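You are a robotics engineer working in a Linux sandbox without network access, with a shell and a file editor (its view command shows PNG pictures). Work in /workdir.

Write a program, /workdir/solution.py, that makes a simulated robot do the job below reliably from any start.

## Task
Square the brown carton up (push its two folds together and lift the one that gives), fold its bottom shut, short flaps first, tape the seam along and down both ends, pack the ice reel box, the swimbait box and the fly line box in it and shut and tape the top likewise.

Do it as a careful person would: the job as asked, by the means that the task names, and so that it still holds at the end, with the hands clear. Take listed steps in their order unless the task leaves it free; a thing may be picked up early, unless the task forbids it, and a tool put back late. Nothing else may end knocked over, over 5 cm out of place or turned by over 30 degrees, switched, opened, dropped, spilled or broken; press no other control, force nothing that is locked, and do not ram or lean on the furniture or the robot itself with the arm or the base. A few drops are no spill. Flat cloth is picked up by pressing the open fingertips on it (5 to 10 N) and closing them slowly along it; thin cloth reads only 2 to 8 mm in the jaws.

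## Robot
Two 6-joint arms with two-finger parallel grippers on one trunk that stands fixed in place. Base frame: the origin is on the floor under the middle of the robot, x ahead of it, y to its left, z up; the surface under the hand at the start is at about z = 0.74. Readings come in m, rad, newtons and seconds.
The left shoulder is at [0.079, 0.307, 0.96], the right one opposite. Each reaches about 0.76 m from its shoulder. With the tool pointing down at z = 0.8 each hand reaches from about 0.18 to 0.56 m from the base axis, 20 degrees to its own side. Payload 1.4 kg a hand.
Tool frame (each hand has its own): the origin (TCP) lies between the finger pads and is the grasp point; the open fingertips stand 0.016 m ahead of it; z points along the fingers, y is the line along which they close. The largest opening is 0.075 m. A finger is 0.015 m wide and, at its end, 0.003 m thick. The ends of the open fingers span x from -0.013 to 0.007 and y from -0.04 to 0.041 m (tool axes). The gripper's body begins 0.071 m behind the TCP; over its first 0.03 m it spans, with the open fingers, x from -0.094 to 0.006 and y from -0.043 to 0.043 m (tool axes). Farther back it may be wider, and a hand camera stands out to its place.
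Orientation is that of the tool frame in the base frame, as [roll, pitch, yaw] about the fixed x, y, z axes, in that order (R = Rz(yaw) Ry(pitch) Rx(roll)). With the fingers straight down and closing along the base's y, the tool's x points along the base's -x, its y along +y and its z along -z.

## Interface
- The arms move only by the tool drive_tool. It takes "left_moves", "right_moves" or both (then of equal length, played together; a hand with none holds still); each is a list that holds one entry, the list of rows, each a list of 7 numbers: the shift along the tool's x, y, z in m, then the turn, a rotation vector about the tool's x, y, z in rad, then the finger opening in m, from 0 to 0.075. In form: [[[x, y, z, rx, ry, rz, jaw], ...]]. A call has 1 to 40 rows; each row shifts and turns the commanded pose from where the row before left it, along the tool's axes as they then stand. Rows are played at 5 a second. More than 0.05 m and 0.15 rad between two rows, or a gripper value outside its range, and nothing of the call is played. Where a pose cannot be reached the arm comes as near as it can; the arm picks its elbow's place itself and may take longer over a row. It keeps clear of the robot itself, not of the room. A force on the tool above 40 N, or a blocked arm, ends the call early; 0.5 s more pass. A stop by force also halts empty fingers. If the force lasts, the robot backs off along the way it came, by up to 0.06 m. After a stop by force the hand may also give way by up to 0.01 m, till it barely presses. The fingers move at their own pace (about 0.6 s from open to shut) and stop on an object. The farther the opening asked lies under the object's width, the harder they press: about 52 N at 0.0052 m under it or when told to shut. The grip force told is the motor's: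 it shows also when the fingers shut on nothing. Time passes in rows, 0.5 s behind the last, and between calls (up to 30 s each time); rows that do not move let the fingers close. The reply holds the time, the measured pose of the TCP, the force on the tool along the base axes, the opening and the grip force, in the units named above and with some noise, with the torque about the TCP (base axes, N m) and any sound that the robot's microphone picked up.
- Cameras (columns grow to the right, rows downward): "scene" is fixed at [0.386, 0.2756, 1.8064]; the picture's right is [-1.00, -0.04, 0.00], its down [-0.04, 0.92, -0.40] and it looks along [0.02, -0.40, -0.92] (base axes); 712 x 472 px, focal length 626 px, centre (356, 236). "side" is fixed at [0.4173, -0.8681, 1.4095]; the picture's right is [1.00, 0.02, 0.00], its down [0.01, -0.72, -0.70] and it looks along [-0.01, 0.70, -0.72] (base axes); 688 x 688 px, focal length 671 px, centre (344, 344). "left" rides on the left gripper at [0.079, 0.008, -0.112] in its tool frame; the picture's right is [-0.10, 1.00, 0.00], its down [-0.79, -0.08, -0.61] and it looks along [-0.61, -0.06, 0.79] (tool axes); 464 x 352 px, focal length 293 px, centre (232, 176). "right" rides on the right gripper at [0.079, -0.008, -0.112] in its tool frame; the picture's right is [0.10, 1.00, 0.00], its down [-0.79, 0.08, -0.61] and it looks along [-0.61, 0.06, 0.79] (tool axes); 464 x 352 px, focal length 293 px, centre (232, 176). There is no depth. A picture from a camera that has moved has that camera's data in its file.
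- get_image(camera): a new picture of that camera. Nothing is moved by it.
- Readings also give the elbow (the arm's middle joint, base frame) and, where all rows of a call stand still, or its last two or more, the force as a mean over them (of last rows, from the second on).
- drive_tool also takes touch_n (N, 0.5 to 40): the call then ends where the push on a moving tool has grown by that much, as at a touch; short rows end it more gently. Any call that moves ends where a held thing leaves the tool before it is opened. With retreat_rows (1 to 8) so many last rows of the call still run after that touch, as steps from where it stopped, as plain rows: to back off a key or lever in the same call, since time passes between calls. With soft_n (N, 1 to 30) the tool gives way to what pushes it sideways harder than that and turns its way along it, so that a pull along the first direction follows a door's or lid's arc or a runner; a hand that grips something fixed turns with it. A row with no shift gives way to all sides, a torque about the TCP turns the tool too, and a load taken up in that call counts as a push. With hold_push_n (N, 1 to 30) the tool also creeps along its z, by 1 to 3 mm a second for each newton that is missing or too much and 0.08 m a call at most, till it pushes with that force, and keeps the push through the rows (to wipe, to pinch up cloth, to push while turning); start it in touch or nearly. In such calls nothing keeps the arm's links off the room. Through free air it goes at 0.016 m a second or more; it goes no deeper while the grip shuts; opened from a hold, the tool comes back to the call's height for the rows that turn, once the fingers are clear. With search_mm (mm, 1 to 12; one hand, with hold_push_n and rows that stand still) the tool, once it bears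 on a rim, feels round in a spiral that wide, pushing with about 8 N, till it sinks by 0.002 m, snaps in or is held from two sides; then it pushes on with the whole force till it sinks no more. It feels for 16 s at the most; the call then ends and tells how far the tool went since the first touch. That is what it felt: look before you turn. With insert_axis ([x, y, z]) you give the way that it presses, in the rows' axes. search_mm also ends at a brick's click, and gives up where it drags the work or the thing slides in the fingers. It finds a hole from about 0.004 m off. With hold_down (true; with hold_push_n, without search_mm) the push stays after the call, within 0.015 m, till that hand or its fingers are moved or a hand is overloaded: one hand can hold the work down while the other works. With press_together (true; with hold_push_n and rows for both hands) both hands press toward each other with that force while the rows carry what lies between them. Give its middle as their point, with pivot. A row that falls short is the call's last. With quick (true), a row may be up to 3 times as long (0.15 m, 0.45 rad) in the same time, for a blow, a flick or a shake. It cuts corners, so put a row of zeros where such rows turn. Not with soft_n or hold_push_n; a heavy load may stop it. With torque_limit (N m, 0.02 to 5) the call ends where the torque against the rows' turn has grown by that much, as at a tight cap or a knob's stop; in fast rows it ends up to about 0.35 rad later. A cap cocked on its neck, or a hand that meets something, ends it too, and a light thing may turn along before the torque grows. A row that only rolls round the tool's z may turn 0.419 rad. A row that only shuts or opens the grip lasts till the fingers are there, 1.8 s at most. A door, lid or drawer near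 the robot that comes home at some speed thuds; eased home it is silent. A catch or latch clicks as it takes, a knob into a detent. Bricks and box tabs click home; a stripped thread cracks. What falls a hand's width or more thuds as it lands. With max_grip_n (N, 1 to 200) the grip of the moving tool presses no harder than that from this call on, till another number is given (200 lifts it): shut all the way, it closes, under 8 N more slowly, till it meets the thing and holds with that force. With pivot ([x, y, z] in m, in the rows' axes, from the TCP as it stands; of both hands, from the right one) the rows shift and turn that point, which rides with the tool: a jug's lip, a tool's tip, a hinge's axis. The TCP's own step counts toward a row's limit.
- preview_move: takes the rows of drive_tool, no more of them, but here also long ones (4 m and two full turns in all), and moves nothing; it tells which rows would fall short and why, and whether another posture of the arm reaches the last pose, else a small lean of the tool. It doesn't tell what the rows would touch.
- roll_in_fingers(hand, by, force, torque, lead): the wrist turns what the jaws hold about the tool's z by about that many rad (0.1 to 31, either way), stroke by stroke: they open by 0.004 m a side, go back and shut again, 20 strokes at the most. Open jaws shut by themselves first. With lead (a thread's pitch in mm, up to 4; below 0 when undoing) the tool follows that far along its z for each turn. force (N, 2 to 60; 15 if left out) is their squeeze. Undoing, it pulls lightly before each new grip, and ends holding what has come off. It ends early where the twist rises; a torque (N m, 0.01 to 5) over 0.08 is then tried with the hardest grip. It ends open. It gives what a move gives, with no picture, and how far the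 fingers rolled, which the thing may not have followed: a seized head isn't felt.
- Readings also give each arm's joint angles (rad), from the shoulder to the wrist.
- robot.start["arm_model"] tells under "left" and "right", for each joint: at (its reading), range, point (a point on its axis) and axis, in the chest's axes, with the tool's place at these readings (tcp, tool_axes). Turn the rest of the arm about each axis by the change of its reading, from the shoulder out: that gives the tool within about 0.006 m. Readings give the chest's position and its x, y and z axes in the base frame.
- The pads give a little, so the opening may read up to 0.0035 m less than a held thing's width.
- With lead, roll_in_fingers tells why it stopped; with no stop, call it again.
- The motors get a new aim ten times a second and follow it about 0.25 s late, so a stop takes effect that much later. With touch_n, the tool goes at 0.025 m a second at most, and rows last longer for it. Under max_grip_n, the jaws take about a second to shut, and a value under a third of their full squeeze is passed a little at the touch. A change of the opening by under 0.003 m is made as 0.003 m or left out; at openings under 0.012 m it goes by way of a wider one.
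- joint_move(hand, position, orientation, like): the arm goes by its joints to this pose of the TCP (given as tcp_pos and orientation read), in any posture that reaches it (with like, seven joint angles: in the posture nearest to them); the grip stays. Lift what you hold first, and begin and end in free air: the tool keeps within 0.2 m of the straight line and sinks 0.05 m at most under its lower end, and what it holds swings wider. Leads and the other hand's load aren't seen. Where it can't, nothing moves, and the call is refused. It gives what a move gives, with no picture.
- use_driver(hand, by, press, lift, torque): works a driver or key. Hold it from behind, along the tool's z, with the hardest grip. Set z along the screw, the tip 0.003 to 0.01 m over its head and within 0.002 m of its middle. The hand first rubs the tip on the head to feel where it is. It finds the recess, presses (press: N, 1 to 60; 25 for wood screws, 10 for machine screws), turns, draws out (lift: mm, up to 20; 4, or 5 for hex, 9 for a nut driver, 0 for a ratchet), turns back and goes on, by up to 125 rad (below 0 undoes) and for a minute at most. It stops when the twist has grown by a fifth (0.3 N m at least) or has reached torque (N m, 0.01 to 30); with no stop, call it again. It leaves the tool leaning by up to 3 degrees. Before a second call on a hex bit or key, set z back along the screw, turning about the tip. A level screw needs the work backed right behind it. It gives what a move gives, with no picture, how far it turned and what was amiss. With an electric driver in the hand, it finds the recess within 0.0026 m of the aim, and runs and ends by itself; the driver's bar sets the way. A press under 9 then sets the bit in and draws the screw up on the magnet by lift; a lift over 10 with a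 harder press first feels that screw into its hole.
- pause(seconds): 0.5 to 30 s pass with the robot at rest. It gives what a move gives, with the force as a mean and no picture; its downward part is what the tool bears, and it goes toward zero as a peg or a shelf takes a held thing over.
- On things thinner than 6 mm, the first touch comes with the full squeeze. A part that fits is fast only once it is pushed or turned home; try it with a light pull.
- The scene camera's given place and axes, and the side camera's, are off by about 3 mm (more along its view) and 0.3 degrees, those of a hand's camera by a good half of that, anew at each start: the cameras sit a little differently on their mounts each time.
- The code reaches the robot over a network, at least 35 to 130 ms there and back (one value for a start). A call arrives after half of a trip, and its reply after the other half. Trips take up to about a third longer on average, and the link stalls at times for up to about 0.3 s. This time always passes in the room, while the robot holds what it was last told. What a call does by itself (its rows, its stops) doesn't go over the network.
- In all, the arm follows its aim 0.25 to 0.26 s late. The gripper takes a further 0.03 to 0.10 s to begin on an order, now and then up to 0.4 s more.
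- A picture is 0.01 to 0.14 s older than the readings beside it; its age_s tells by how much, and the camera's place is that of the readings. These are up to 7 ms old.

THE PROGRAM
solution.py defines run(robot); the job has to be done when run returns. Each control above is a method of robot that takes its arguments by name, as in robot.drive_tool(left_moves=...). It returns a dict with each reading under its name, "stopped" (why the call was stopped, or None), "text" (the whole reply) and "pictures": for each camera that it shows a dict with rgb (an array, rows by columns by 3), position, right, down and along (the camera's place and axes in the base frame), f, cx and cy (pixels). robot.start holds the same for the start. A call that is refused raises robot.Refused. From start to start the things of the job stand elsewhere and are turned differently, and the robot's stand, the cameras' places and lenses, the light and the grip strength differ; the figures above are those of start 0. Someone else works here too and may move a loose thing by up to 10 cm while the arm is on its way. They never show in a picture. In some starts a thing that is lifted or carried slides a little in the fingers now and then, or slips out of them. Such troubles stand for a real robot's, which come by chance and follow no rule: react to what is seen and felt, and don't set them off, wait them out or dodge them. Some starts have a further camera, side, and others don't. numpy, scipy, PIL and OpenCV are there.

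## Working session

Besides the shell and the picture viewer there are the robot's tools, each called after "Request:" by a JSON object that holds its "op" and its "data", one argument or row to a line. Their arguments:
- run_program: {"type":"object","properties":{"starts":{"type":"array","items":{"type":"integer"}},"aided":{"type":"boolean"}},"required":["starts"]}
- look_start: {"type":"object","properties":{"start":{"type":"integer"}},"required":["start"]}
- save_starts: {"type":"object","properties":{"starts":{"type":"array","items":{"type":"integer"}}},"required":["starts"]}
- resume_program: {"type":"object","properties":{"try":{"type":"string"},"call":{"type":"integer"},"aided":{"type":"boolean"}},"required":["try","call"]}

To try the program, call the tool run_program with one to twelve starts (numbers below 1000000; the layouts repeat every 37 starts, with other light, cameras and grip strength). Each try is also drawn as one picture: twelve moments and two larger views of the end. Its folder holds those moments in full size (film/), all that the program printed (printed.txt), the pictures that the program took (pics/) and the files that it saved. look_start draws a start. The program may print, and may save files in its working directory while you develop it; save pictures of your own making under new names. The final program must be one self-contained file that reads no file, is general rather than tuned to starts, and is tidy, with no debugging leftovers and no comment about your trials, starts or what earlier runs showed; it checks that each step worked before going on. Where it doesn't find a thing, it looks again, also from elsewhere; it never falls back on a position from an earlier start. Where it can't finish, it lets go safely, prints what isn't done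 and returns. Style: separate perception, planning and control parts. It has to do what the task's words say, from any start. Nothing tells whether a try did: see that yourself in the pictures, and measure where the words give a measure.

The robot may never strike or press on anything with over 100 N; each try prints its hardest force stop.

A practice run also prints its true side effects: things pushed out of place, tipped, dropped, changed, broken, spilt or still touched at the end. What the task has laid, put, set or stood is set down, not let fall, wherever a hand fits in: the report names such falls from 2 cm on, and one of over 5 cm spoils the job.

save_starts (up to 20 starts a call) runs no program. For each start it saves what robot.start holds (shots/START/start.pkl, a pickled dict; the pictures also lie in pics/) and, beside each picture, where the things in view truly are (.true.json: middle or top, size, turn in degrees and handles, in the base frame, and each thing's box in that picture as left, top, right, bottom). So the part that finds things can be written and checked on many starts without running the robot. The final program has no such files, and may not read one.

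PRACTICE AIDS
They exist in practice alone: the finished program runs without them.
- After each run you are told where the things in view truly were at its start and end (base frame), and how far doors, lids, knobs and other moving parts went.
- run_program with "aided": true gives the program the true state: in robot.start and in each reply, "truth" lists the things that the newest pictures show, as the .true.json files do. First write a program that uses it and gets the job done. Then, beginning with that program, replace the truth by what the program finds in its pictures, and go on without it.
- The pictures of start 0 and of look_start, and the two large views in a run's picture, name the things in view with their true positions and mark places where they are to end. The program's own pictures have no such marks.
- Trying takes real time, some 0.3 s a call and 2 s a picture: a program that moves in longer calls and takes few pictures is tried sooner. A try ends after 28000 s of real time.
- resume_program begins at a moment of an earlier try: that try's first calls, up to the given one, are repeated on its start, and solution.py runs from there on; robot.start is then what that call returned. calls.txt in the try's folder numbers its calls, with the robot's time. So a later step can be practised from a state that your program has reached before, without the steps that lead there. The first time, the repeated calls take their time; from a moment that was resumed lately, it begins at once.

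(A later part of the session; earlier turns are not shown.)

```bash
cd /workdir && wc -l src/* && cat dev/mk.sh && cat dev/log.sh && ls runs | tail -20
```

```text
   122 src/10_geometry.py
    88 src/20_arm.py
   194 src/22_shapes.py
   107 src/25_clearance.py
   195 src/30_vision.py
   259 src/32_finding.py
   112 src/40_scene.py
    80 src/42_plan_looks.py
   110 src/43_plan_flat.py
   144 src/44_plan_flaps.py
    80 src/45_plan_carry.py
   118 src/46_plan_items.py
    57 src/47_plan_gun.py
   107 src/48_plan_tape.py
    82 src/49_plan_places.py
   159 src/60_rig.py
   131 src/62_lookout.py
   344 src/70_job.py
  2489 total
#!/bin/bash
# mk.sh [KEY=value ...] : development build.  RESUME=runs/x/state_k.pkl STOP=n NO_SIDE=1 KEEP=1 EXTRA=file
cd /workdir; RESUME=; STOP=99; NO_SIDE=0; KEEP=0; EXTRA=; SPLIT=; for a in "$@"; do eval "$a"; done
{ cat src/*.py; echo "RESUME='/workdir/$RESUME';STOP_BEFORE=$STOP;NO_SIDE=$NO_SIDE;KEEP_VIEWS=$KEEP;SPLIT='$SPLIT'"; cat dev/wrap.py $EXTRA; } > solution.py; python3 -c "import ast;ast.parse(open('solution.py').read())"
#!/bin/bash
# log.sh RUN [from-step] [pattern] : the log without travels and fits
f=$(ls -d /workdir/runs/$1*)/log.txt
grep -vE '>travel|   fit |LOC (tape|ice|fly|swim)' $f | awk -v k="===== ${2:-}" 'index($0,k){p=1} p' | grep -E "${3:-.}" | sed -E 's/ +/ /g; s/\[ /[/g; s/ \]/]/g; s/([0-9])\.( |\])/\1\2/g; s/brown carton/C/; s/0\.([0-9]{3})/.\1/g; s/-0( |\])/0\1/g'"; s/'//g" | cut -c1-${W:-230}
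032_start5
033_start5
034_start5
035_start5
036_start5
037_start5
038_start5
039_start5
040_start5
041_start5
042_start5
043_start5
044_start0
044_start5
044_start7
045_start0
045_start5
045_start7
046_start7
047_start7
```

```bash
cd /workdir && cat src/70_job.py
```

```text
# ----------------------------------------------------------------------------------------------
# Control: the job, step by step
# ----------------------------------------------------------------------------------------------

class Job:
    def __init__(self, robot):
        self.scene = Scene()
        self.rig = Rig(robot, self.scene)
        self.lookout = Lookout(self.rig)
        self.squaring_place = self.squaring_worth = self.gun_home = self.gun_stand = None
        self.taped, self.packed = False, {}

    def steps(self):
        return [("finding the things", self.survey),
                ("making room", self.make_room),
                ("laying the carton straight", self.lay_straight),
                ("squaring the carton up", self.square_up),
                ("standing the carton bottom up", self.stand_up),
                ("folding the bottom's short flaps", self.shut_shorts),
                ("folding the bottom's long flaps", self.shut_longs),
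                ("taping the bottom", self.seal),
                ("turning the carton over", self.turn_over),
                *[("packing the " + name, functools.partial(self.pack, name)) for name in PACKING],
                ("folding the top's short flaps", self.shut_shorts),
                ("folding the top's long flaps", self.shut_longs),
                ("taping the top", self.seal),
                ("putting the tape gun back", self.return_gun)]

    def achieve(self, done, act, attempts=4):
        """Act until a check is passed; after a mishap, back out and take stock before going on."""
        for _ in range(attempts):
            try:
                if done():
                    return
                act()
            except Mishap as mishap:
                print("trying again:", mishap)
                self.recover()
        if not done():
            raise Mishap("too many attempts have failed")

    def recover(self):
        for hand in HANDS:
            self.rig.withdraw(hand)
        self.rig.rest(*HANDS)
        views = self.lookout.views()
        for name in [CARTON, GUN, *ITEMS]:
            if name in self.scene.things:
                self.lookout.locate(name, views)

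    def approach(self, name, goals, opening=None):
        """Bring hands to poses near a thing and look again. Gives the small shift that the new look asks for."""
        before = self.scene.things[name].frame
        for hand, goal in goals.items():
            self.rig.travel(hand, goal, opening[hand] if isinstance(opening, dict) else opening)
        now = self.lookout.locate(name, self.lookout.views(*goals)).frame
        distance, angle = gap(before, now)
        if distance > 0.015 or angle > 6 * DEG:
            raise Mishap(f"the {name} is not where it was")
        return now @ inverse(before)

    def survey(self):
        self.lookout.survey()
        self.gun_home = self.scene.things[GUN].frame

    # Boxes

    def take(self, name, hand, grip):
        rig, box = self.rig, self.scene.things[name]
        tool = self.approach(name, {hand: shifted(box.frame @ grip, HOVER * Z)}, OPEN) @ box.frame @ grip
        rig.follow({hand: [shifted(tool, 0.03 * Z), tool]}, 0.08)
        rig.set_fingers(hand, 0, force=12, rows=6)
        if abs(rig.gap(hand) - width_in(box, grip) + 0.002) > 0.006:
            rig.set_fingers(hand, OPEN)
            raise Mishap(f"the grip has missed the {name}")
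        rig.held[hand] = name, grip
        rig.follow({hand: [shifted(tool, 0.025 * Z)]}, 0.08)

    def release(self, hand, opening):
        name, grip = self.rig.held.pop(hand)
        thing = self.scene.things[name]
        self.scene.put(at(thing, self.rig.at(hand) @ inverse(grip)))
        if opening is not None:
            self.rig.set_fingers(hand, opening)

    def transfer(self, name, goals):
        try:
            hand, grip, goal = plan_transfer(self.scene, name, goals)
        except Mishap:
            return self.pull(name)
        self.take(name, hand, grip)
        self.rig.travel(hand, shifted(goal @ grip, 0.025 * Z))
        self.rig.follow({hand: [shifted(goal @ grip, -0.001 * Z)]}, 0.05)
        self.release(hand, OPEN)
        self.scene.put(at(self.scene.things[name], goal))
        self.rig.follow({hand: [shifted(goal @ grip, HOVER * Z)]})
        self.lookout.locate(name, self.lookout.views(hand))

    def pull(self, name):
        stroke = plan_pull(self.scene, name)
        stroke = stroke.moved(self.approach(name, {stroke.hand: stroke.tools[0]}, 0))
        self.rig.play(stroke, speed=0.06)
        box = self.scene.things[name]
        self.scene.put(at(box, shifted(box.frame, stroke.tools[-1, :3, 3] - stroke.tools[0, :3, 3])))
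        self.lookout.inspect(name, [stroke.hand])

    def make_room(self):
        scene = self.scene
        self.squaring_place, self.squaring_worth = plan_squaring_place(scene.without(*ITEMS))
        sweep = between(scene.carton.place() @ FLAT_MIDDLE, self.squaring_place @ FLAT_MIDDLE, np.linspace(0, 1, 6))
        packing = packing_places(scene.without(*ITEMS))[0]
        needed = [WORK_AREA, Block(packing, (0.26, 0.19, 0.3))] + [Block(frame, np.add(FLAT_SIZE, 0.04)) for frame in sweep]

        def is_clear(name):
            box = scene.things[name]
            return min(block.distance(apply(box.frame, box.solids[0].rim(0, 0.02))).min() for block in needed) > -0.012

        for name in sorted(ITEMS, key=lambda name: -scene.things[name].frame[1, 3]):
            self.achieve(lambda: is_clear(name), lambda: self.transfer(name, parking_spots(scene, name, needed)))

    # The flat carton

    def lay_straight(self):
        def lies_straight():
            place, enough = self.scene.carton.place(), min(0.15, 0.7 * self.squaring_worth)
            distance, angle = gap(place, self.squaring_place)
            return (distance < 0.012 and angle < 3 * DEG or squaring_worths(self.scene, place[None])[0] > enough
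                    and stand_up_worth(self.scene, place) > enough)

        self.achieve(lies_straight, self.slide, attempts=7)

    def slide(self):
        carton = self.scene.carton
        strokes, place = plan_slide(self.scene, self.squaring_place)
        shift = self.approach(CARTON, {stroke.hand: stroke.tools[0] for stroke in strokes}, 0)
        self.rig.play(*[stroke.moved(shift) for stroke in strokes], speed=0.06)
        self.scene.put(at(carton, lying(shift @ place, FLAT)))
        self.lookout.locate(CARTON, self.lookout.views(*HANDS))

    def square_up(self):
        self.achieve(lambda: abs(self.scene.carton.lean) < 12 * DEG, self.square)

    def square(self):
        rig, carton = self.rig, self.scene.carton
        squaring = Squaring(carton.place(), carton.lean + SHUT)
        self.approach(CARTON, squaring.beside(0.035), {"left": 0, "right": OPEN})
        squaring.place = self.scene.carton.place()
        rig.follow({hand: [squaring.beside(0.015)[hand], tool] for hand, tool in squaring.beside(-0.006).items()}, 0.05)
        squaring.levels = {hand: np.clip(apply(rig.at(hand), point)[2] - TABLE, -0.006, 0.004)
                           for hand, point in (("left", TIP), ("right", PAD_EDGE))}
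        rig.play(*squaring.lift(), speed=0.05)
        rig.follow({"right": [squaring.steady()]}, 0.04)
        rig.follow({"left": [squaring.prop(0.014, 0.01), squaring.prop(0.09, 0.12)]})
        rig.follow({"right": squaring.overbend()}, 0.04)
        rig.pause(8)
        rig.follow({"right": squaring.release()}, 0.06)
        self.scene.put(Carton(-5 * DEG, frame=lying(squaring.place, 85 * DEG)))
        self.lookout.inspect(CARTON, HANDS)

    # Moving the carton

    def stand_up(self):
        self.achieve(lambda: self.scene.carton.stands(), lambda: self.pinch_carry(*plan_stand_up(self.scene)[1:]))

    def pinch(self, hand, hover, grip):
        self.rig.follow({hand: [hover, grip]}, 0.06)
        self.rig.set_fingers(hand, 0, rows=4)
        if self.rig.gap(hand) < BOARD / 3:
            raise Mishap("the grip has missed the flap")

    def pinch_carry(self, hand, grip, hover, way):
        rig, carton = self.rig, self.scene.carton
        rig.make_way(hand, way @ grip)
        start = self.approach(CARTON, {hand: carton.frame @ hover}, PINCH_OPENING) @ carton.frame
        self.pinch(hand, start @ hover, start @ grip)
        rig.follow({hand: way[:-1] @ grip}, 0.08, 0.45)
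        rig.follow({hand: way[-1:] @ grip}, 0.04)
        rig.set_fingers(hand, PINCH_OPENING, rows=3)
        self.scene.put(at(carton, way[-1]))
        rig.follow({hand: [way[-1] @ hover]})
        self.lookout.inspect(CARTON)

    def bring_to(self, places, distance=0.018, angle=6 * DEG):
        """Slide the standing carton to the first of these poses, or as near to it as the arms can."""
        def is_there():
            self.scene.put(self.scene.carton.rightward())
            distances, angles = gap(self.scene.carton.frame, goals)
            return np.any((distances < distance) & (angles < angle))

        goals = self.scene.carton.resting(places[:12])
        self.achieve(is_there, lambda: self.pinch_carry(*plan_pinch(self.scene, goals, 0.002)[1:]))

    def turn_over(self):
        self.scene.put(self.scene.carton.other_end())
        self.taped = False
        self.achieve(lambda: self.scene.carton.stands(), self.roll, attempts=6)

    def roll(self):
        self.scene.put(self.scene.carton.rightward())
        strokes, goal = plan_roll(self.scene)
        shift = self.approach(CARTON, {stroke.hand: stroke.tools[0] for stroke in strokes}, OPEN)
        self.rig.play(*[stroke.moved(shift) for stroke in strokes], speed=0.06, spin=0.4)
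        self.scene.put(at(self.scene.carton, shift @ goal))
        self.lookout.inspect(CARTON)

    # Flaps

    def shut_shorts(self):
        for index in SHORTS:
            self.achieve(lambda: self.scene.carton.upper[index] > 48 * DEG, lambda: self.fold(index))
            self.achieve(lambda: self.scene.carton.upper[index] > 82 * DEG, lambda: self.crease(index))

    def shut_longs(self):
        for index in LONGS:
            self.achieve(lambda: self.scene.carton.upper[index] > 35 * DEG, lambda: self.fold(index))

    def fold(self, index):
        self.bring_to(taping_places(self.scene))
        rig, fold = self.rig, plan_fold(self.scene, index)
        holder, strokes = fold.pinch.hand, [stroke for stroke in (fold.pinch, fold.push) if stroke]
        shift = self.approach(CARTON, fold.comes, {holder: PINCH_OPENING, OTHER[holder]: 0})
        self.pinch(holder, shift @ fold.comes[holder], shift @ fold.pinch.tools[0])
        rig.play(*[stroke.moved(shift) for stroke in strokes], speed=0.04, spin=0.4)
        rig.pause(4)
        back = int(SPRINGS_TO * len(fold.pinch.tools))
        rig.follow({stroke.hand: shift @ stroke.tools[:back - 1:-1] for stroke in strokes}, 0.06)
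        rig.set_fingers(holder, PINCH_OPENING, rows=3)
        rig.follow({hand: [shift @ tool] for hand, tool in fold.leaves.items()}, 0.08)
        self.lookout.inspect_flaps(holder, [index], SPRINGS_TO * BENDS[index])

    def crease(self, index):
        """Folded card springs back, so a short flap is pinched far down against its wall for a while."""
        self.bring_to(taping_places(self.scene))
        rig, stroke = self.rig, plan_straddle(self.scene, index)
        hand = stroke.hand
        way = self.approach(CARTON, {hand: stroke.tools[0]}, STRADDLE) @ stroke.tools
        rig.follow({hand: way}, 0.06)
        rig.set_fingers(hand, 0.026, force=15, rows=6)
        rig.pause(9)
        rig.set_fingers(hand, STRADDLE if rig.gap(hand) < 0.045 else OPEN, rows=2)
        rig.follow({hand: way[::-1]}, 0.08)
        self.lookout.inspect_flaps(hand, [index], SHUT)

    # The tape gun

    def take_gun(self, grip):
        rig, gun = self.rig, self.scene.things[GUN]
        tool = self.approach(GUN, {"right": shifted(gun.frame @ grip, GUN_HOVER * Z)}, GUN_OPENING) @ gun.frame @ grip
        rig.follow({"right": [shifted(tool, 0.03 * Z), tool]}, 0.08, still=1)
        rig.set_fingers("right", 0, rows=5)
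        if abs(rig.gap("right") - 0.022) > 0.004:
            rig.set_fingers("right", GUN_OPENING)
            raise Mishap("the grip has missed the " + GUN)
        rig.held["right"] = GUN, grip
        rig.follow({"right": [tool, shifted(tool, 0.03 * Z)]}, 0.06)

    def lay_gun(self, goal):
        rig, tool = self.rig, goal @ self.rig.held["right"][1]
        rig.travel("right", shifted(tool, 0.03 * Z))
        rig.follow({"right": [tool]}, 0.04)
        self.release("right", None)
        rig.follow({"right": [tool]}, 0.04)
        rig.set_fingers("right", GUN_OPENING)
        self.scene.put(at(self.scene.things[GUN], goal))
        rig.follow({"right": [shifted(tool, GUN_HOVER * Z)]})
        self.lookout.locate(GUN, self.lookout.views("right"))

    def shift_gun(self, goals):
        grip, goal = plan_gun_shift(self.scene, goals)
        self.take_gun(grip)
        self.lay_gun(goal)

    def fetch_gun(self, grip):
        """The grip for taping is mostly out of reach, so the gun is first laid down turned."""
        scene = self.scene
        self.achieve(lambda: gun_worth(scene, scene.things[GUN].frame, grip)[0] > 2 * LEAST,
                     lambda: self.shift_gun(gun_stands(scene, self.gun_home, grip)))
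        self.take_gun(grip)

    def return_gun(self):
        def is_home():
            distance, angle = gap(self.scene.things[GUN].frame, self.gun_home)
            return distance < 0.03 and angle < 18 * DEG

        self.achieve(is_home, lambda: self.shift_gun(gun_spots(self.scene, around(self.gun_home, 0.016, 12 * DEG), 0.003)[::5]))
        self.rig.rest(*HANDS)

    # Taping

    def seal(self):
        self.achieve(lambda: self.taped, self.tape)

    def tape(self):
        self.bring_to(taping_places(self.scene))
        rig, taping = self.rig, Taping(self.scene)
        self.fetch_gun(taping.grip)
        rig.travel("right", taping.stroke("start").tools[0])
        shift = self.approach(CARTON, {"left": taping.pressed(0, [OVER_FLAPS], [0]).tools[0]}, OPEN)
        for opening, height, push in ((OPEN, 0.04, 0), (0.06, 0.028, 5), (0.04, 0.013, 10), (0.03, 0, HOLD_PUSH)):
            rig.openings["left"] = opening
            rig.play(taping.pressed(0, [height], [push]).moved(shift), speed=0.04, still=1)
        self.scene.put(self.scene.carton.folded(range(4), SHUT))
        shift = self.lookout.locate(CARTON, self.lookout.views("left")).frame @ inverse(taping.carton.frame)
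        rig.play(taping.stroke("start").moved(shift), speed=0.035)
        rig.play(taping.pressed(0, [0, 0.05], [0, 0]).moved(shift), speed=0.08)
        rig.rest("left")
        rig.play(taping.stroke("seam").moved(shift), speed=0.04)
        rig.travel("left", shift @ taping.pressed(1, [OVER_TOP], [0]).tools[0], 0)
        rig.play(taping.pressed(1, [0, 0], [0, HOLD_PUSH]).moved(shift), speed=0.05)
        rig.play(taping.stroke("end").moved(shift), speed=0.03)
        rig.play(taping.stroke("cut").moved(shift), speed=0.03, spin=0.25)
        rig.play(taping.pressed(1, [0, OVER_TOP], [0, 0]).moved(shift), speed=0.08)
        rig.rest("left")
        self.lay_gun(gun_stands(self.scene, self.gun_home, taping.grip)[0])
        self.taped = self.lookout.inspect_tape()

    # Packing

    def pack(self, name):
        self.achieve(lambda: name in self.packed, lambda: self.put_in(name), attempts=6)

    def put_in(self, name):
        rig, scene = self.rig, self.scene
        self.bring_to(packing_places(scene), 0.025, 10 * DEG)
        try:
            _, hand, grip, way = plan_packing(scene, name)
        except Mishap:
            return self.transfer(name, parking_spots(scene, name, []))
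        self.take(name, hand, grip)
        shift = self.approach(CARTON, {hand: way[0] @ grip})
        rig.follow({hand: shift @ way @ grip}, 0.06)
        self.release(hand, rig.gap(hand) + 0.008)
        rig.follow({hand: shift @ way[::-1] @ grip}, 0.08)
        box = scene.things[name]
        scene.put(at(box, shift @ way[-1]))
        self.lookout.inspect_flaps(hand)
        box = self.lookout.locate(name, self.lookout.views(hand))
        self.packed[name] = inverse(scene.carton.frame) @ scene.things.pop(name).frame


def run(robot):
    job = Job(robot)
    for name, step in job.steps():
        step()
```

```bash
cd /workdir && cat src/10_geometry.py src/20_arm.py src/22_shapes.py src/25_clearance.py
```

```text
import contextlib
import copy
import functools
import itertools

import cv2
import numpy as np
from scipy import ndimage
from scipy.spatial import ConvexHull
from scipy.spatial.transform import Rotation

# ----------------------------------------------------------------------------------------------
# Geometry: poses are 4 x 4 matrices in the base frame (or stacks of them), lengths in m, angles in rad
# ----------------------------------------------------------------------------------------------

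X, Y, Z = np.eye(3)
DEG = np.pi / 180
HANDS = ("left", "right")
SIDE = {"left": 1.0, "right": -1.0}
OTHER = {"left": "right", "right": "left"}


def vec(*values):
    return np.array(values, float)


def unit(v):
    return v / np.linalg.norm(v, axis=-1, keepdims=True)


def dot(a, b):
    return np.sum(a * b, axis=-1)


def cross(a, b):
    return a[..., [1, 2, 0]] * b[..., [2, 0, 1]] - a[..., [2, 0, 1]] * b[..., [1, 2, 0]]


def wrap(angle, period=2 * np.pi):
    return (angle + period / 2) % period - period / 2


def swung(first, second, angle):
    """The direction that lies so far from the first toward the second, which is square to it."""
    angle = np.asarray(angle)[..., None]
    return np.cos(angle) * first + np.sin(angle) * second


def heading(direction):
    return np.arctan2(direction[..., 1], direction[..., 0])


def rot(rotvec):
    rotvec = np.asarray(rotvec, float)
    if rotvec.ndim == 1:
        return cv2.Rodrigues(rotvec)[0]
    return Rotation.from_rotvec(rotvec.reshape(-1, 3)).as_matrix().reshape(rotvec.shape + (3,))


def rotvec_of(matrix):
    return Rotation.from_matrix(matrix[:3, :3]).as_rotvec()


def pose(position=(0, 0, 0), axes=np.eye(3)):
    result = np.zeros(np.broadcast_shapes(np.shape(position)[:-1], axes.shape[:-2]) + (4, 4))
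    result[..., :3, :3], result[..., :3, 3], result[..., 3, 3] = axes, position, 1
    return result


def upright(position, yaw):
    return pose(position, rot(np.asarray(yaw)[..., None] * Z))


def inverse(frame):
    axes = np.swapaxes(frame[..., :3, :3], -1, -2)
    return pose(-dot(axes, frame[..., None, :3, 3]), axes)


def apply(frame, points):
    """One point, or rows of points, carried from a frame (or from each of a stack) into its parent."""
    points = np.asarray(points, float)
    origin = frame[..., :3, 3] if points.ndim == 1 else frame[..., None, :3, 3]
    return points @ np.swapaxes(frame[..., :3, :3], -1, -2) + origin


def shifted(frame, by):
    return pose(frame[..., :3, 3] + by, frame[..., :3, :3])


def turned(frame, rotvec, about):
    return pose(about, rot(rotvec)) @ shifted(frame, -np.asarray(about))


def between(first, second, share):
    share = np.asarray(share)[..., None]
    turn = rotvec_of(first[:3, :3].T @ second[:3, :3])
    return pose(first[:3, 3] + share * (second[:3, 3] - first[:3, 3]), first[:3, :3] @ rot(share * turn))


def gap(first, second):
    """Distance and angle between two poses."""
    cosine = (np.sum(first[..., :3, :3] * second[..., :3, :3], axis=(-1, -2)) - 1) / 2
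    return np.linalg.norm(second[..., :3, 3] - first[..., :3, 3], axis=-1), np.arccos(np.clip(cosine, -1, 1))


def tool_axes(along, toward_camera):
    """Tool orientation with the fingers along one direction and the tool's x nearest to another."""
    y = unit(cross(along, toward_camera))
    z = np.broadcast_to(unit(along), y.shape)
    return np.stack([cross(y, z), y, z], axis=-1)


def placed(point, axes, at):
    """The pose with these axes that brings one of its own points to a place."""
    return pose(at - dot(axes, np.asarray(point)[..., None, :]), axes)


def grid(*ranges):
    """All combinations of the values, as one flat array for each range."""
    return [values.ravel() for values in np.meshgrid(*ranges, indexing="ij")]


# ----------------------------------------------------------------------------------------------
# The arm's kinematics
# ----------------------------------------------------------------------------------------------

ARM_BASE = {"left": vec(0.06, 0.3, 0.96), "right": vec(0.06, -0.3, 0.96)}
SHOULDER_OFFSET, UPPER_ARM, FOREARM, FOREARM_BEND, WRIST_LINK = 0.02, 0.264, 0.2522, 0.2403, 0.074
WRIST_IN_TOOL = vec(-0.044, 0, -0.1663)
TIP = vec(-0.003, 0, 0.016)
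JOINT_LOW = vec(-2.58, -1.535, 0.30, -1.535, -1.535, -2.059)
JOINT_HIGH = vec(2.58, 2.059, 3.054, 1.535, 1.535, 2.059)
SERVO_GIVE = 1 / vec(320, 400, 300, 15, 15, 15)
LINK_GIVE = vec(1.5, 1.7, 0.7, 8, 8, 8) / 1000
LINK_MASSES = vec(1.0, 1.0, 0.35, 0.35, 0.6)


def arm_posture(hand, tool):
    """Joint angles (yaw, shoulder, elbow, wrist pitch, wrist yaw, roll) and the arm's corner points."""
    centre = apply(tool, WRIST_IN_TOOL)
    yaw = heading(centre - ARM_BASE[hand])
    out = swung(X, Y, yaw)
    along = tool[..., :3, 2]
    pitch = np.arctan2(dot(along, out), along[..., 2]) % (2 * np.pi)
    link, axis = swung(Z, out, pitch), swung(Z, out, pitch - np.pi / 2)
    wrist_yaw = np.arctan2(dot(cross(link, along), axis), dot(link, along))
    roll = np.arctan2(dot(tool[..., :3, 1], axis), -dot(tool[..., :3, 0], axis))
    shoulder = ARM_BASE[hand] + SHOULDER_OFFSET * out
    wrist = centre - WRIST_LINK * link
    span = wrist - shoulder
    cosine = (dot(span, span) - UPPER_ARM ** 2 - FOREARM ** 2) / (2 * UPPER_ARM * FOREARM)
    bend = np.arccos(np.clip(cosine, -1, 1))
    lift = np.arctan2(dot(span, out), span[..., 2]) - np.arctan2(FOREARM * np.sin(bend),
                                                                 UPPER_ARM + FOREARM * np.cos(bend))
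    elbow = shoulder + UPPER_ARM * swung(Z, out, lift)
    bend = bend + FOREARM_BEND
    joints = [yaw, lift, bend - 2 * np.maximum(cosine - 1, 0), pitch - lift - bend, wrist_yaw, roll]
    return np.stack(joints, axis=-1), (shoulder, elbow, wrist, centre)


def reach_margin(hand, tool):
    """How far the nearest joint is from its end; below zero where the pose is out of reach."""
    joints = arm_posture(hand, tool)[0]
    return np.minimum(joints - JOINT_LOW, JOINT_HIGH - joints).min(axis=-1)


def arm_forward(hand, joints):
    """Tool pose for these joint angles, with a point on each joint's axis and the axes."""
    yaw, lift, bend, wrist_pitch, wrist_yaw, roll = np.moveaxis(joints, -1, 0)
    out = swung(X, Y, yaw)
    across = cross(Z, out)
    pitch = lift + bend + wrist_pitch
    link, axis = swung(Z, out, pitch), swung(Z, out, pitch - np.pi / 2)
    shoulder = ARM_BASE[hand] + SHOULDER_OFFSET * out
    elbow = shoulder + UPPER_ARM * swung(Z, out, lift)
    wrist = elbow + FOREARM * swung(Z, out, lift + bend - FOREARM_BEND)
    centre = wrist + WRIST_LINK * link
    along = swung(link, cross(axis, link), wrist_yaw)
    axes = tool_axes(along, swung(-axis, cross(axis, along), roll))
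    points = np.stack([shoulder - SHOULDER_OFFSET * out, shoulder, elbow, wrist, centre, centre], axis=-2)
    turns = np.stack([Z + 0 * out, across, across, across, axis, along], axis=-2)
    return placed(WRIST_IN_TOOL, axes, centre), points, turns


def joint_torques(hand, tool, force, point=TIP):
    _, points, turns = arm_forward(hand, arm_posture(hand, tool)[0])
    return dot(cross(turns, apply(tool, point)[..., None, :] - points), np.asarray(force)[..., None, :])


def bent(hand, tool, change):
    """The tool's pose after small changes of the joint angles."""
    return arm_forward(hand, arm_posture(hand, tool)[0] + change)[0]


def pressing(hand, tool, force, point=TIP):
    """The pose to command so that the soft arm holds the tool here while its point pushes with a force."""
    return bent(hand, tool, joint_torques(hand, tool, force, point) * (SERVO_GIVE + LINK_GIVE))


def sag(hand, tool):
    """How far the arm's own weight bends each joint, unseen by the motors."""
    _, points, turns = arm_forward(hand, arm_posture(hand, tool)[0])
    shoulder, elbow, wrist, centre = np.moveaxis(points, -2, 0)[1:5]
    middles = [(shoulder + elbow) / 2, (elbow + wrist) / 2, 0.3 * wrist + 0.7 * centre, centre,
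               apply(tool, (-0.044, 0, -0.09))]
    torques = sum(-9.81 * mass * cross(turns, middle[..., None, :] - points)[..., 2] * (np.arange(6) < link + 2)
                  for link, (mass, middle) in enumerate(zip(LINK_MASSES, middles)))
    return torques * LINK_GIVE


# ----------------------------------------------------------------------------------------------
# Shapes of the things. A carton's frame lies amid its walls, x along the seam, z toward the end at work
# ----------------------------------------------------------------------------------------------

TABLE = 0.74
BOARD, FLAP = 0.0035, 0.0764
INSIDE = vec(0.22, 0.15)
SIDES = (X, -X, Y, -Y)
SHORTS, LONGS = (0, 1), (2, 3)
SHUT = np.pi / 2
LID = 0.0524
FLAT = 2 * DEG
CARTON, GUN, LEAFLET = "brown carton", "tape gun", "leaflet"
ITEMS = {"ice reel box": ("blue", (0.085, 0.056, 0.04)),
         "fly line box": ("yellow", (0.09, 0.052, 0.035)),
         "swimbait box": ("green", (0.125, 0.045, 0.03))}
HANDLE, ROLL, ROLLER = vec(-0.091, -0.017, 0), vec(0.036, 0.0085, 0), vec(0.1415, -0.0505, 0)
ROLLER_RADIUS, GUN_WEIGHT, GUN_WEIGHT_POINT = 0.012, 4.0, vec(0.02, 0, 0)
GUN_PROPPED = []
CORNERS = np.column_stack(grid(*[[-1, 1]] * 3))


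class Block:
    """A box."""

    def __init__(self, frame, size):
        self.frame, self.half = frame, np.asarray(size, float) / 2

    def corners(self):
        return apply(self.frame, CORNERS * self.half)

    def local(self, points):
        return (points - self.frame[:3, 3]) @ self.frame[:3, :3]

    def distance(self, points):
        beyond = np.abs(self.local(points)) - self.half
        outside = np.maximum(beyond, 0)
        return np.sqrt(dot(outside, outside)) + np.minimum(beyond.max(axis=-1), 0)

    def hides(self, eye, points):
        """Whether the box lies between the eye and each point."""
        start, way = self.local(eye), self.local(points) - self.local(eye) + 1e-12
        first, second = (-self.half - start) / way, (self.half - start) / way
        enters, leaves = np.minimum(first, second).max(axis=-1), np.maximum(first, second).min(axis=-1)
        return (enters < leaves) & (enters < 1) & (leaves > 0)

    def balls(self, pitch=0.04):
        """Balls that fill the box."""
        radius = min(self.half.min(), pitch / 2)
        ticks = [np.linspace(radius - h, h - radius, int(np.ceil(2 * (h - radius) / pitch)) + 1) for h in self.half]
        points = np.column_stack(grid(*ticks))
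        return np.column_stack([apply(self.frame, points), np.full(len(points), radius)])

    def rim(self, inset, pitch):
        """Points a little within the box's edges."""
        half = np.maximum(self.half - inset, 0)
        points = np.column_stack(grid(*[np.linspace(-h, h, int(np.ceil(2 * h / pitch)) + 1) for h in half]))
        return apply(self.frame, points[np.isclose(np.abs(points), half).sum(axis=1) >= 2])


def moved(frame, blocks, grown=0.0):
    return [Block(frame @ block.frame, 2 * (block.half + grown)) for block in blocks]


def disc(middle, radius, height, strips=6):
    size = 2 * radius * np.cos(np.pi / 2 / strips), 2 * radius * np.sin(np.pi / 2 / strips), height
    return [Block(upright(middle, np.pi * k / strips), size) for k in range(strips)]


def crease(side):
    """The middle of the upper crease of the wall that faces this way."""
    return side * (np.append(INSIDE, 0) + BOARD) / 2 + Z * (0.0467 if side[0] else 0.0506)


def span(side):
    return INSIDE[1] if side[0] else INSIDE[0]


def wall(side):
    return Block(pose(crease(side) * (1, 1, 0), np.column_stack([Z, cross(side, Z), side])),
                 (2 * crease(side)[2], span(side), BOARD))


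def flap(side, angle, end=1):
    """A flap of the upper (1) or lower (-1) end; its x runs out from the crease and its z faces outward."""
    out, face = swung(end * Z, -side, angle), swung(side, end * Z, angle)
    return Block(pose(crease(side) * (1, 1, end) + out * FLAP / 2, np.column_stack([out, cross(face, out), face])),
                 (FLAP, span(side) - 2 * BOARD, BOARD))


def lying(place, opened):
    """The frame of a carton that lies on a long wall at this place, whose x runs to the fold that lifts."""
    height = BOARD + INSIDE[1] / 2 * np.sin(opened)
    return place @ pose(height * Z + INSIDE[1] / 2 * np.cos(opened) * X, np.column_stack([X, Z, -Y]))


class Thing:
    """Something on the table: coloured parts to know it by, solid blocks to keep clear of, and its pose."""

    def __init__(self, name, parts, solids):
        self.name, self.parts, self.solids = name, parts, solids
        self.frame = None

    def blocks(self, grown=0.0):
        return [] if self.frame is None else moved(self.frame, self.solids, grown)

    def corners(self):
        return np.vstack([block.corners() for block in self.solids])

    def load(self, grip):
        """The thing as balls in the frame of the tool that holds it so."""
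        return np.vstack([block.balls(0.03) for block in moved(inverse(grip), self.solids)])

    def resting(self, frames):
        """These poses, raised or lowered onto the table."""
        return shifted(frames, (TABLE - apply(frames, self.corners())[..., 2].min(axis=-1))[..., None] * Z)


class Carton(Thing):
    """Four walls that may lean, with flaps at both ends; their angles are in the order of SIDES."""

    def __init__(self, lean=FLAT - SHUT, upper=(0, 0, 0, 0), lower=(0, 0, 0, 0), frame=None):
        self.lean, self.upper, self.lower = lean, vec(*upper), vec(*lower)
        hinge = -INSIDE[1] / 2 * Y
        skew = INSIDE[1] * (swung(Y, -X, lean) - Y)
        self.seats = [shifted(turned(pose(), lean * Z, hinge + side * INSIDE[0] / 2), -skew / 2) if side[0]
                      else pose(skew * side[1] / 2) for side in SIDES]
        solids = [moved(seat, [wall(side), flap(side, high), flap(side, low, -1)])
                  for seat, side, high, low in zip(self.seats, SIDES, upper, lower)]
        super().__init__(CARTON, {"card": sum(solids, [])}, sum(solids, []))
        self.frame = frame

    def changed(self, **changes):
        return Carton(**{"lean": self.lean, "upper": self.upper, "lower": self.lower, "frame": self.frame, **changes})

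    def folded(self, flaps, angle):
        return self.changed(upper=np.where(np.isin(range(4), flaps), angle, self.upper))

    def seat(self, index):
        """The frame in which one wall and its flaps lie as they would in a square carton."""
        return self.frame @ self.seats[index]

    def without_flap(self, index):
        return [block for k, block in enumerate(self.blocks()) if k != 3 * index + 1]

    def hull(self):
        low, high = self.corners().min(axis=0), self.corners().max(axis=0)
        return Block(self.frame @ pose((low + high) / 2), high - low)

    def place(self):
        """Where the lower wall of a lying carton is."""
        return self.frame @ inverse(lying(pose(), self.lean + SHUT))

    def is_flat(self):
        return self.lean < 2 * FLAT - SHUT

    def stands(self):
        return self.frame[2, 2] > 0.7

    def half_turned(self):
        """The same carton, described with its x and y reversed."""
        order = [1, 0, 3, 2]
        return Carton(self.lean, self.upper[order], self.lower[order], self.frame @ pose(axes=rot(np.pi * Z)))

    def rightward(self):
        """The same carton, described with its x toward the robot's right."""
        return self.half_turned() if self.frame[1, 0] > 0 else self

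    def other_end(self):
        """The same carton, described with the other end as the one at work."""
        order = [0, 1, 3, 2]
        return Carton(-self.lean, self.lower[order], self.upper[order], self.frame @ pose(axes=rot(np.pi * X)))


def item(name):
    colour, size = ITEMS[name]
    return Thing(name, {colour: [Block(pose(), size)]}, [Block(pose(), size)])


def tape_gun():
    """Its x runs from the handle to the nose; it lies on its steel plate, with z up."""
    handle = Block(pose(HANDLE), (0.125, 0.022, 0.032))
    nose = Block(pose((0.1215, -0.035, 0)), (0.064, 0.055, 0.058))
    return Thing(GUN, {"red": [handle] + disc(ROLL + 0.0225 * Z, 0.0375, 0.003)},
                 [handle, nose] + disc(ROLL, 0.054, 0.058, strips=3))


def leaflet():
    """A board that leans back from its lower edge, with a stand behind it."""
    up = swung(Z, X, 24 * DEG)
    board = Block(pose(0.1475 * up, np.column_stack([up, Y, cross(up, Y)])), (0.295, 0.42, 0.002))
    return Thing(LEAFLET, {"paper": [board]}, [board, Block(pose((0.145, 0, 0.1)), (0.11, 0.42, 0.2))])


# ----------------------------------------------------------------------------------------------
# The robot's shape and its clearance. Arms are sets of balls, obstacles are blocks
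# ----------------------------------------------------------------------------------------------

OPEN = 0.075
FINGER_BALLS = np.array(
    [(x, 0.002, 0.012, 0.004) for x in (-0.009, 0.001)]
    + [(x, 0.003, -0.002, 0.005) for x in (-0.018, -0.008, 0.001)]
    + [(x, 0.005, -0.02, 0.007) for x in (-0.031, -0.016, -0.001)]
    + [(x, 0.008, -0.04, 0.009) for x in (-0.05, -0.027, -0.004)]
    + [(x, 0.011, -0.064, 0.012) for x in (-0.09, -0.062, -0.034, -0.006)])
PALM_BALLS = np.array(
    [(x, y, -0.083, 0.016) for x in (-0.082, -0.044, -0.008) for y in (-0.03, 0, 0.03)]
    + [(-0.044, 0, -0.11, 0.031), (-0.044, 0, -0.14, 0.031), (-0.085, 0, -0.11, 0.018)]
    + [(x, 0, -0.123, 0.009) for x in (0, 0.02, 0.04, 0.06)] + [(0.085, 0, -0.123, 0.018)])
LINK_RADII = vec(0.036, 0.036, 0.045, 0.04, 0.04, 0.04, 0.04, 0.05, 0.04, 0.04, 0.04, 0.05)
LIMB_ENDS = (15, 30, 39, 42, 47, 49, 55, 59)
FINGERS, PALM, LINKS, UPPER_LINK = slice(0, 30), slice(30, 47), slice(47, 59), slice(55, 59)
TABLE_BLOCK = Block(pose((0.6, 0, TABLE - 0.25)), (1.0, 2.4, 0.5))
TRUNK = [Block(pose((0, 0, 0.83)), (0.32, 0.88, 0.07)), Block(pose((-0.02, 0, 1.3)), (0.09, 0.09, 1.0))]
PLINTHS = [Block(pose(base - 0.06 * Z), (0.09, 0.09, 0.1)) for base in ARM_BASE.values()]


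def with_radii(points, radii):
    return np.concatenate([points, np.broadcast_to(radii[:, None], points.shape[:-1] + (1,))], axis=-1)


def moved_balls(frame, balls):
    return with_radii(apply(frame, balls[:, :3]), balls[:, 3])


def arm_balls(hand, tool, opening, load=None):
    """Fingers, palm, links and, last, what the hand carries."""
    finger = FINGER_BALLS + (0, opening / 2, 0, 0)
    joints, (shoulder, elbow, wrist, centre) = arm_posture(hand, tool)
    motor = centre + 0.035 * swung(Z, swung(X, Y, joints[..., 0]), joints[..., 1:4].sum(axis=-1) - np.pi / 2)
    links = [centre, motor] + [wrist + share * (elbow - wrist) for share in np.linspace(0, 1, 6)]
    links += [elbow + share * (shoulder - elbow) for share in (0.25, 0.5, 0.75, 1)]
    balls = [moved_balls(tool, np.vstack([finger, finger * (1, -1, 1, 1), PALM_BALLS])),
             with_radii(np.stack(links, axis=-2), LINK_RADII)]
    return np.concatenate(balls + ([] if load is None else [moved_balls(tool, load)]), axis=-2)


def clearance(balls, blocks):
    gaps = [(block.distance(balls[..., :3]) - balls[..., 3]).min(axis=-1) for block in blocks]
    return np.min(gaps, axis=0) if gaps else np.ones(balls.shape[:-2])


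def spacing(first, second):
    """Smallest gap between two sets of balls."""
    a, b = first[..., :3], second[..., :3]
    squares = dot(a, a)[..., None] + dot(b, b)[..., None, :] - 2 * a @ np.swapaxes(b, -1, -2)
    return (np.sqrt(np.abs(squares)) - first[..., 3, None] - second[..., None, :, 3]).min(axis=(-1, -2))


def own_room(balls):
    """How far an arm and its load stay from the robot's body and from the arm's own upper part."""
    outer = np.delete(balls, np.arange(LINKS.start, LINKS.stop), axis=-2)
    return np.min([clearance(balls, TRUNK), clearance(outer, PLINTHS) - 0.015,
                   spacing(outer, balls[..., UPPER_LINK, :]) - 0.02], axis=0)


def joint_line(start, end, step=0.04):
    count = int(np.ceil(np.abs((end - start) * (1, 1, 1, 0.6, 0.5, 0.4)).max() / step)) + 1
    return np.linspace(start, end, count + 1)[1:]


def free_path(hand, start, goal, room, wanted=0.025, attempts=1500):
    """Tool poses along a way by the joints that keeps room(tools) over the wanted clearance, or None.

    Close to either end the way may be as tight as that end is.
    """
    ends = [np.clip(arm_posture(hand, tool)[0], JOINT_LOW + 0.02, JOINT_HIGH - 0.02) for tool in (start, goal)]
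    tight = [(tool, room(tool) - 0.002) for tool in (start, goal)]

    def is_open(first, second):
        line = joint_line(first, second)
        tools = arm_forward(hand, line)[0]
        need = np.min([least + 0.3 * np.maximum(gap(tools, end)[0] - 0.01, 0) for end, least in tight], axis=0)
        ahead = dot(apply(tools, WRIST_IN_TOOL) - ARM_BASE[hand], swung(X, Y, line[:, 0]))
        return ahead.min() > 0.08 and np.all(room(tools) >= np.minimum(need, wanted))

    random = np.random.default_rng(0)
    trees = [[[end]] for end in ends]
    way = ends if is_open(*ends) else None
    for attempt in range(attempts):
        if way is not None:
            break
        grown, other = trees[attempt % 2], trees[1 - attempt % 2]
        branch = grown[random.integers(len(grown))]
        step = random.normal(size=6) * (0.5, 0.5, 0.5, 1, 1, 1) - (0, 0.3, 0.2, 0, 0, 0)
        joints = np.clip(branch[-1] + step * random.choice([0.1, 0.3, 0.6]), JOINT_LOW + 0.1, JOINT_HIGH - 0.1)
        if is_open(branch[-1], joints):
            grown.append(branch + [joints])
            for twig in sorted(other, key=lambda b: np.linalg.norm(b[-1] - joints))[:2]:
                if way is None and is_open(joints, twig[-1]):
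                    way = (grown[-1] + twig[::-1])[::1 - 2 * (attempt % 2)]
    if way is None:
        return None
    path, here = [], 0
    while here < len(way) - 1:
        there = next(k for k in range(len(way) - 1, here, -1) if k == here + 1 or is_open(way[here], way[k]))
        path += list(arm_forward(hand, joint_line(way[here], way[there]))[0])
        here = there
    return path + [goal]
```

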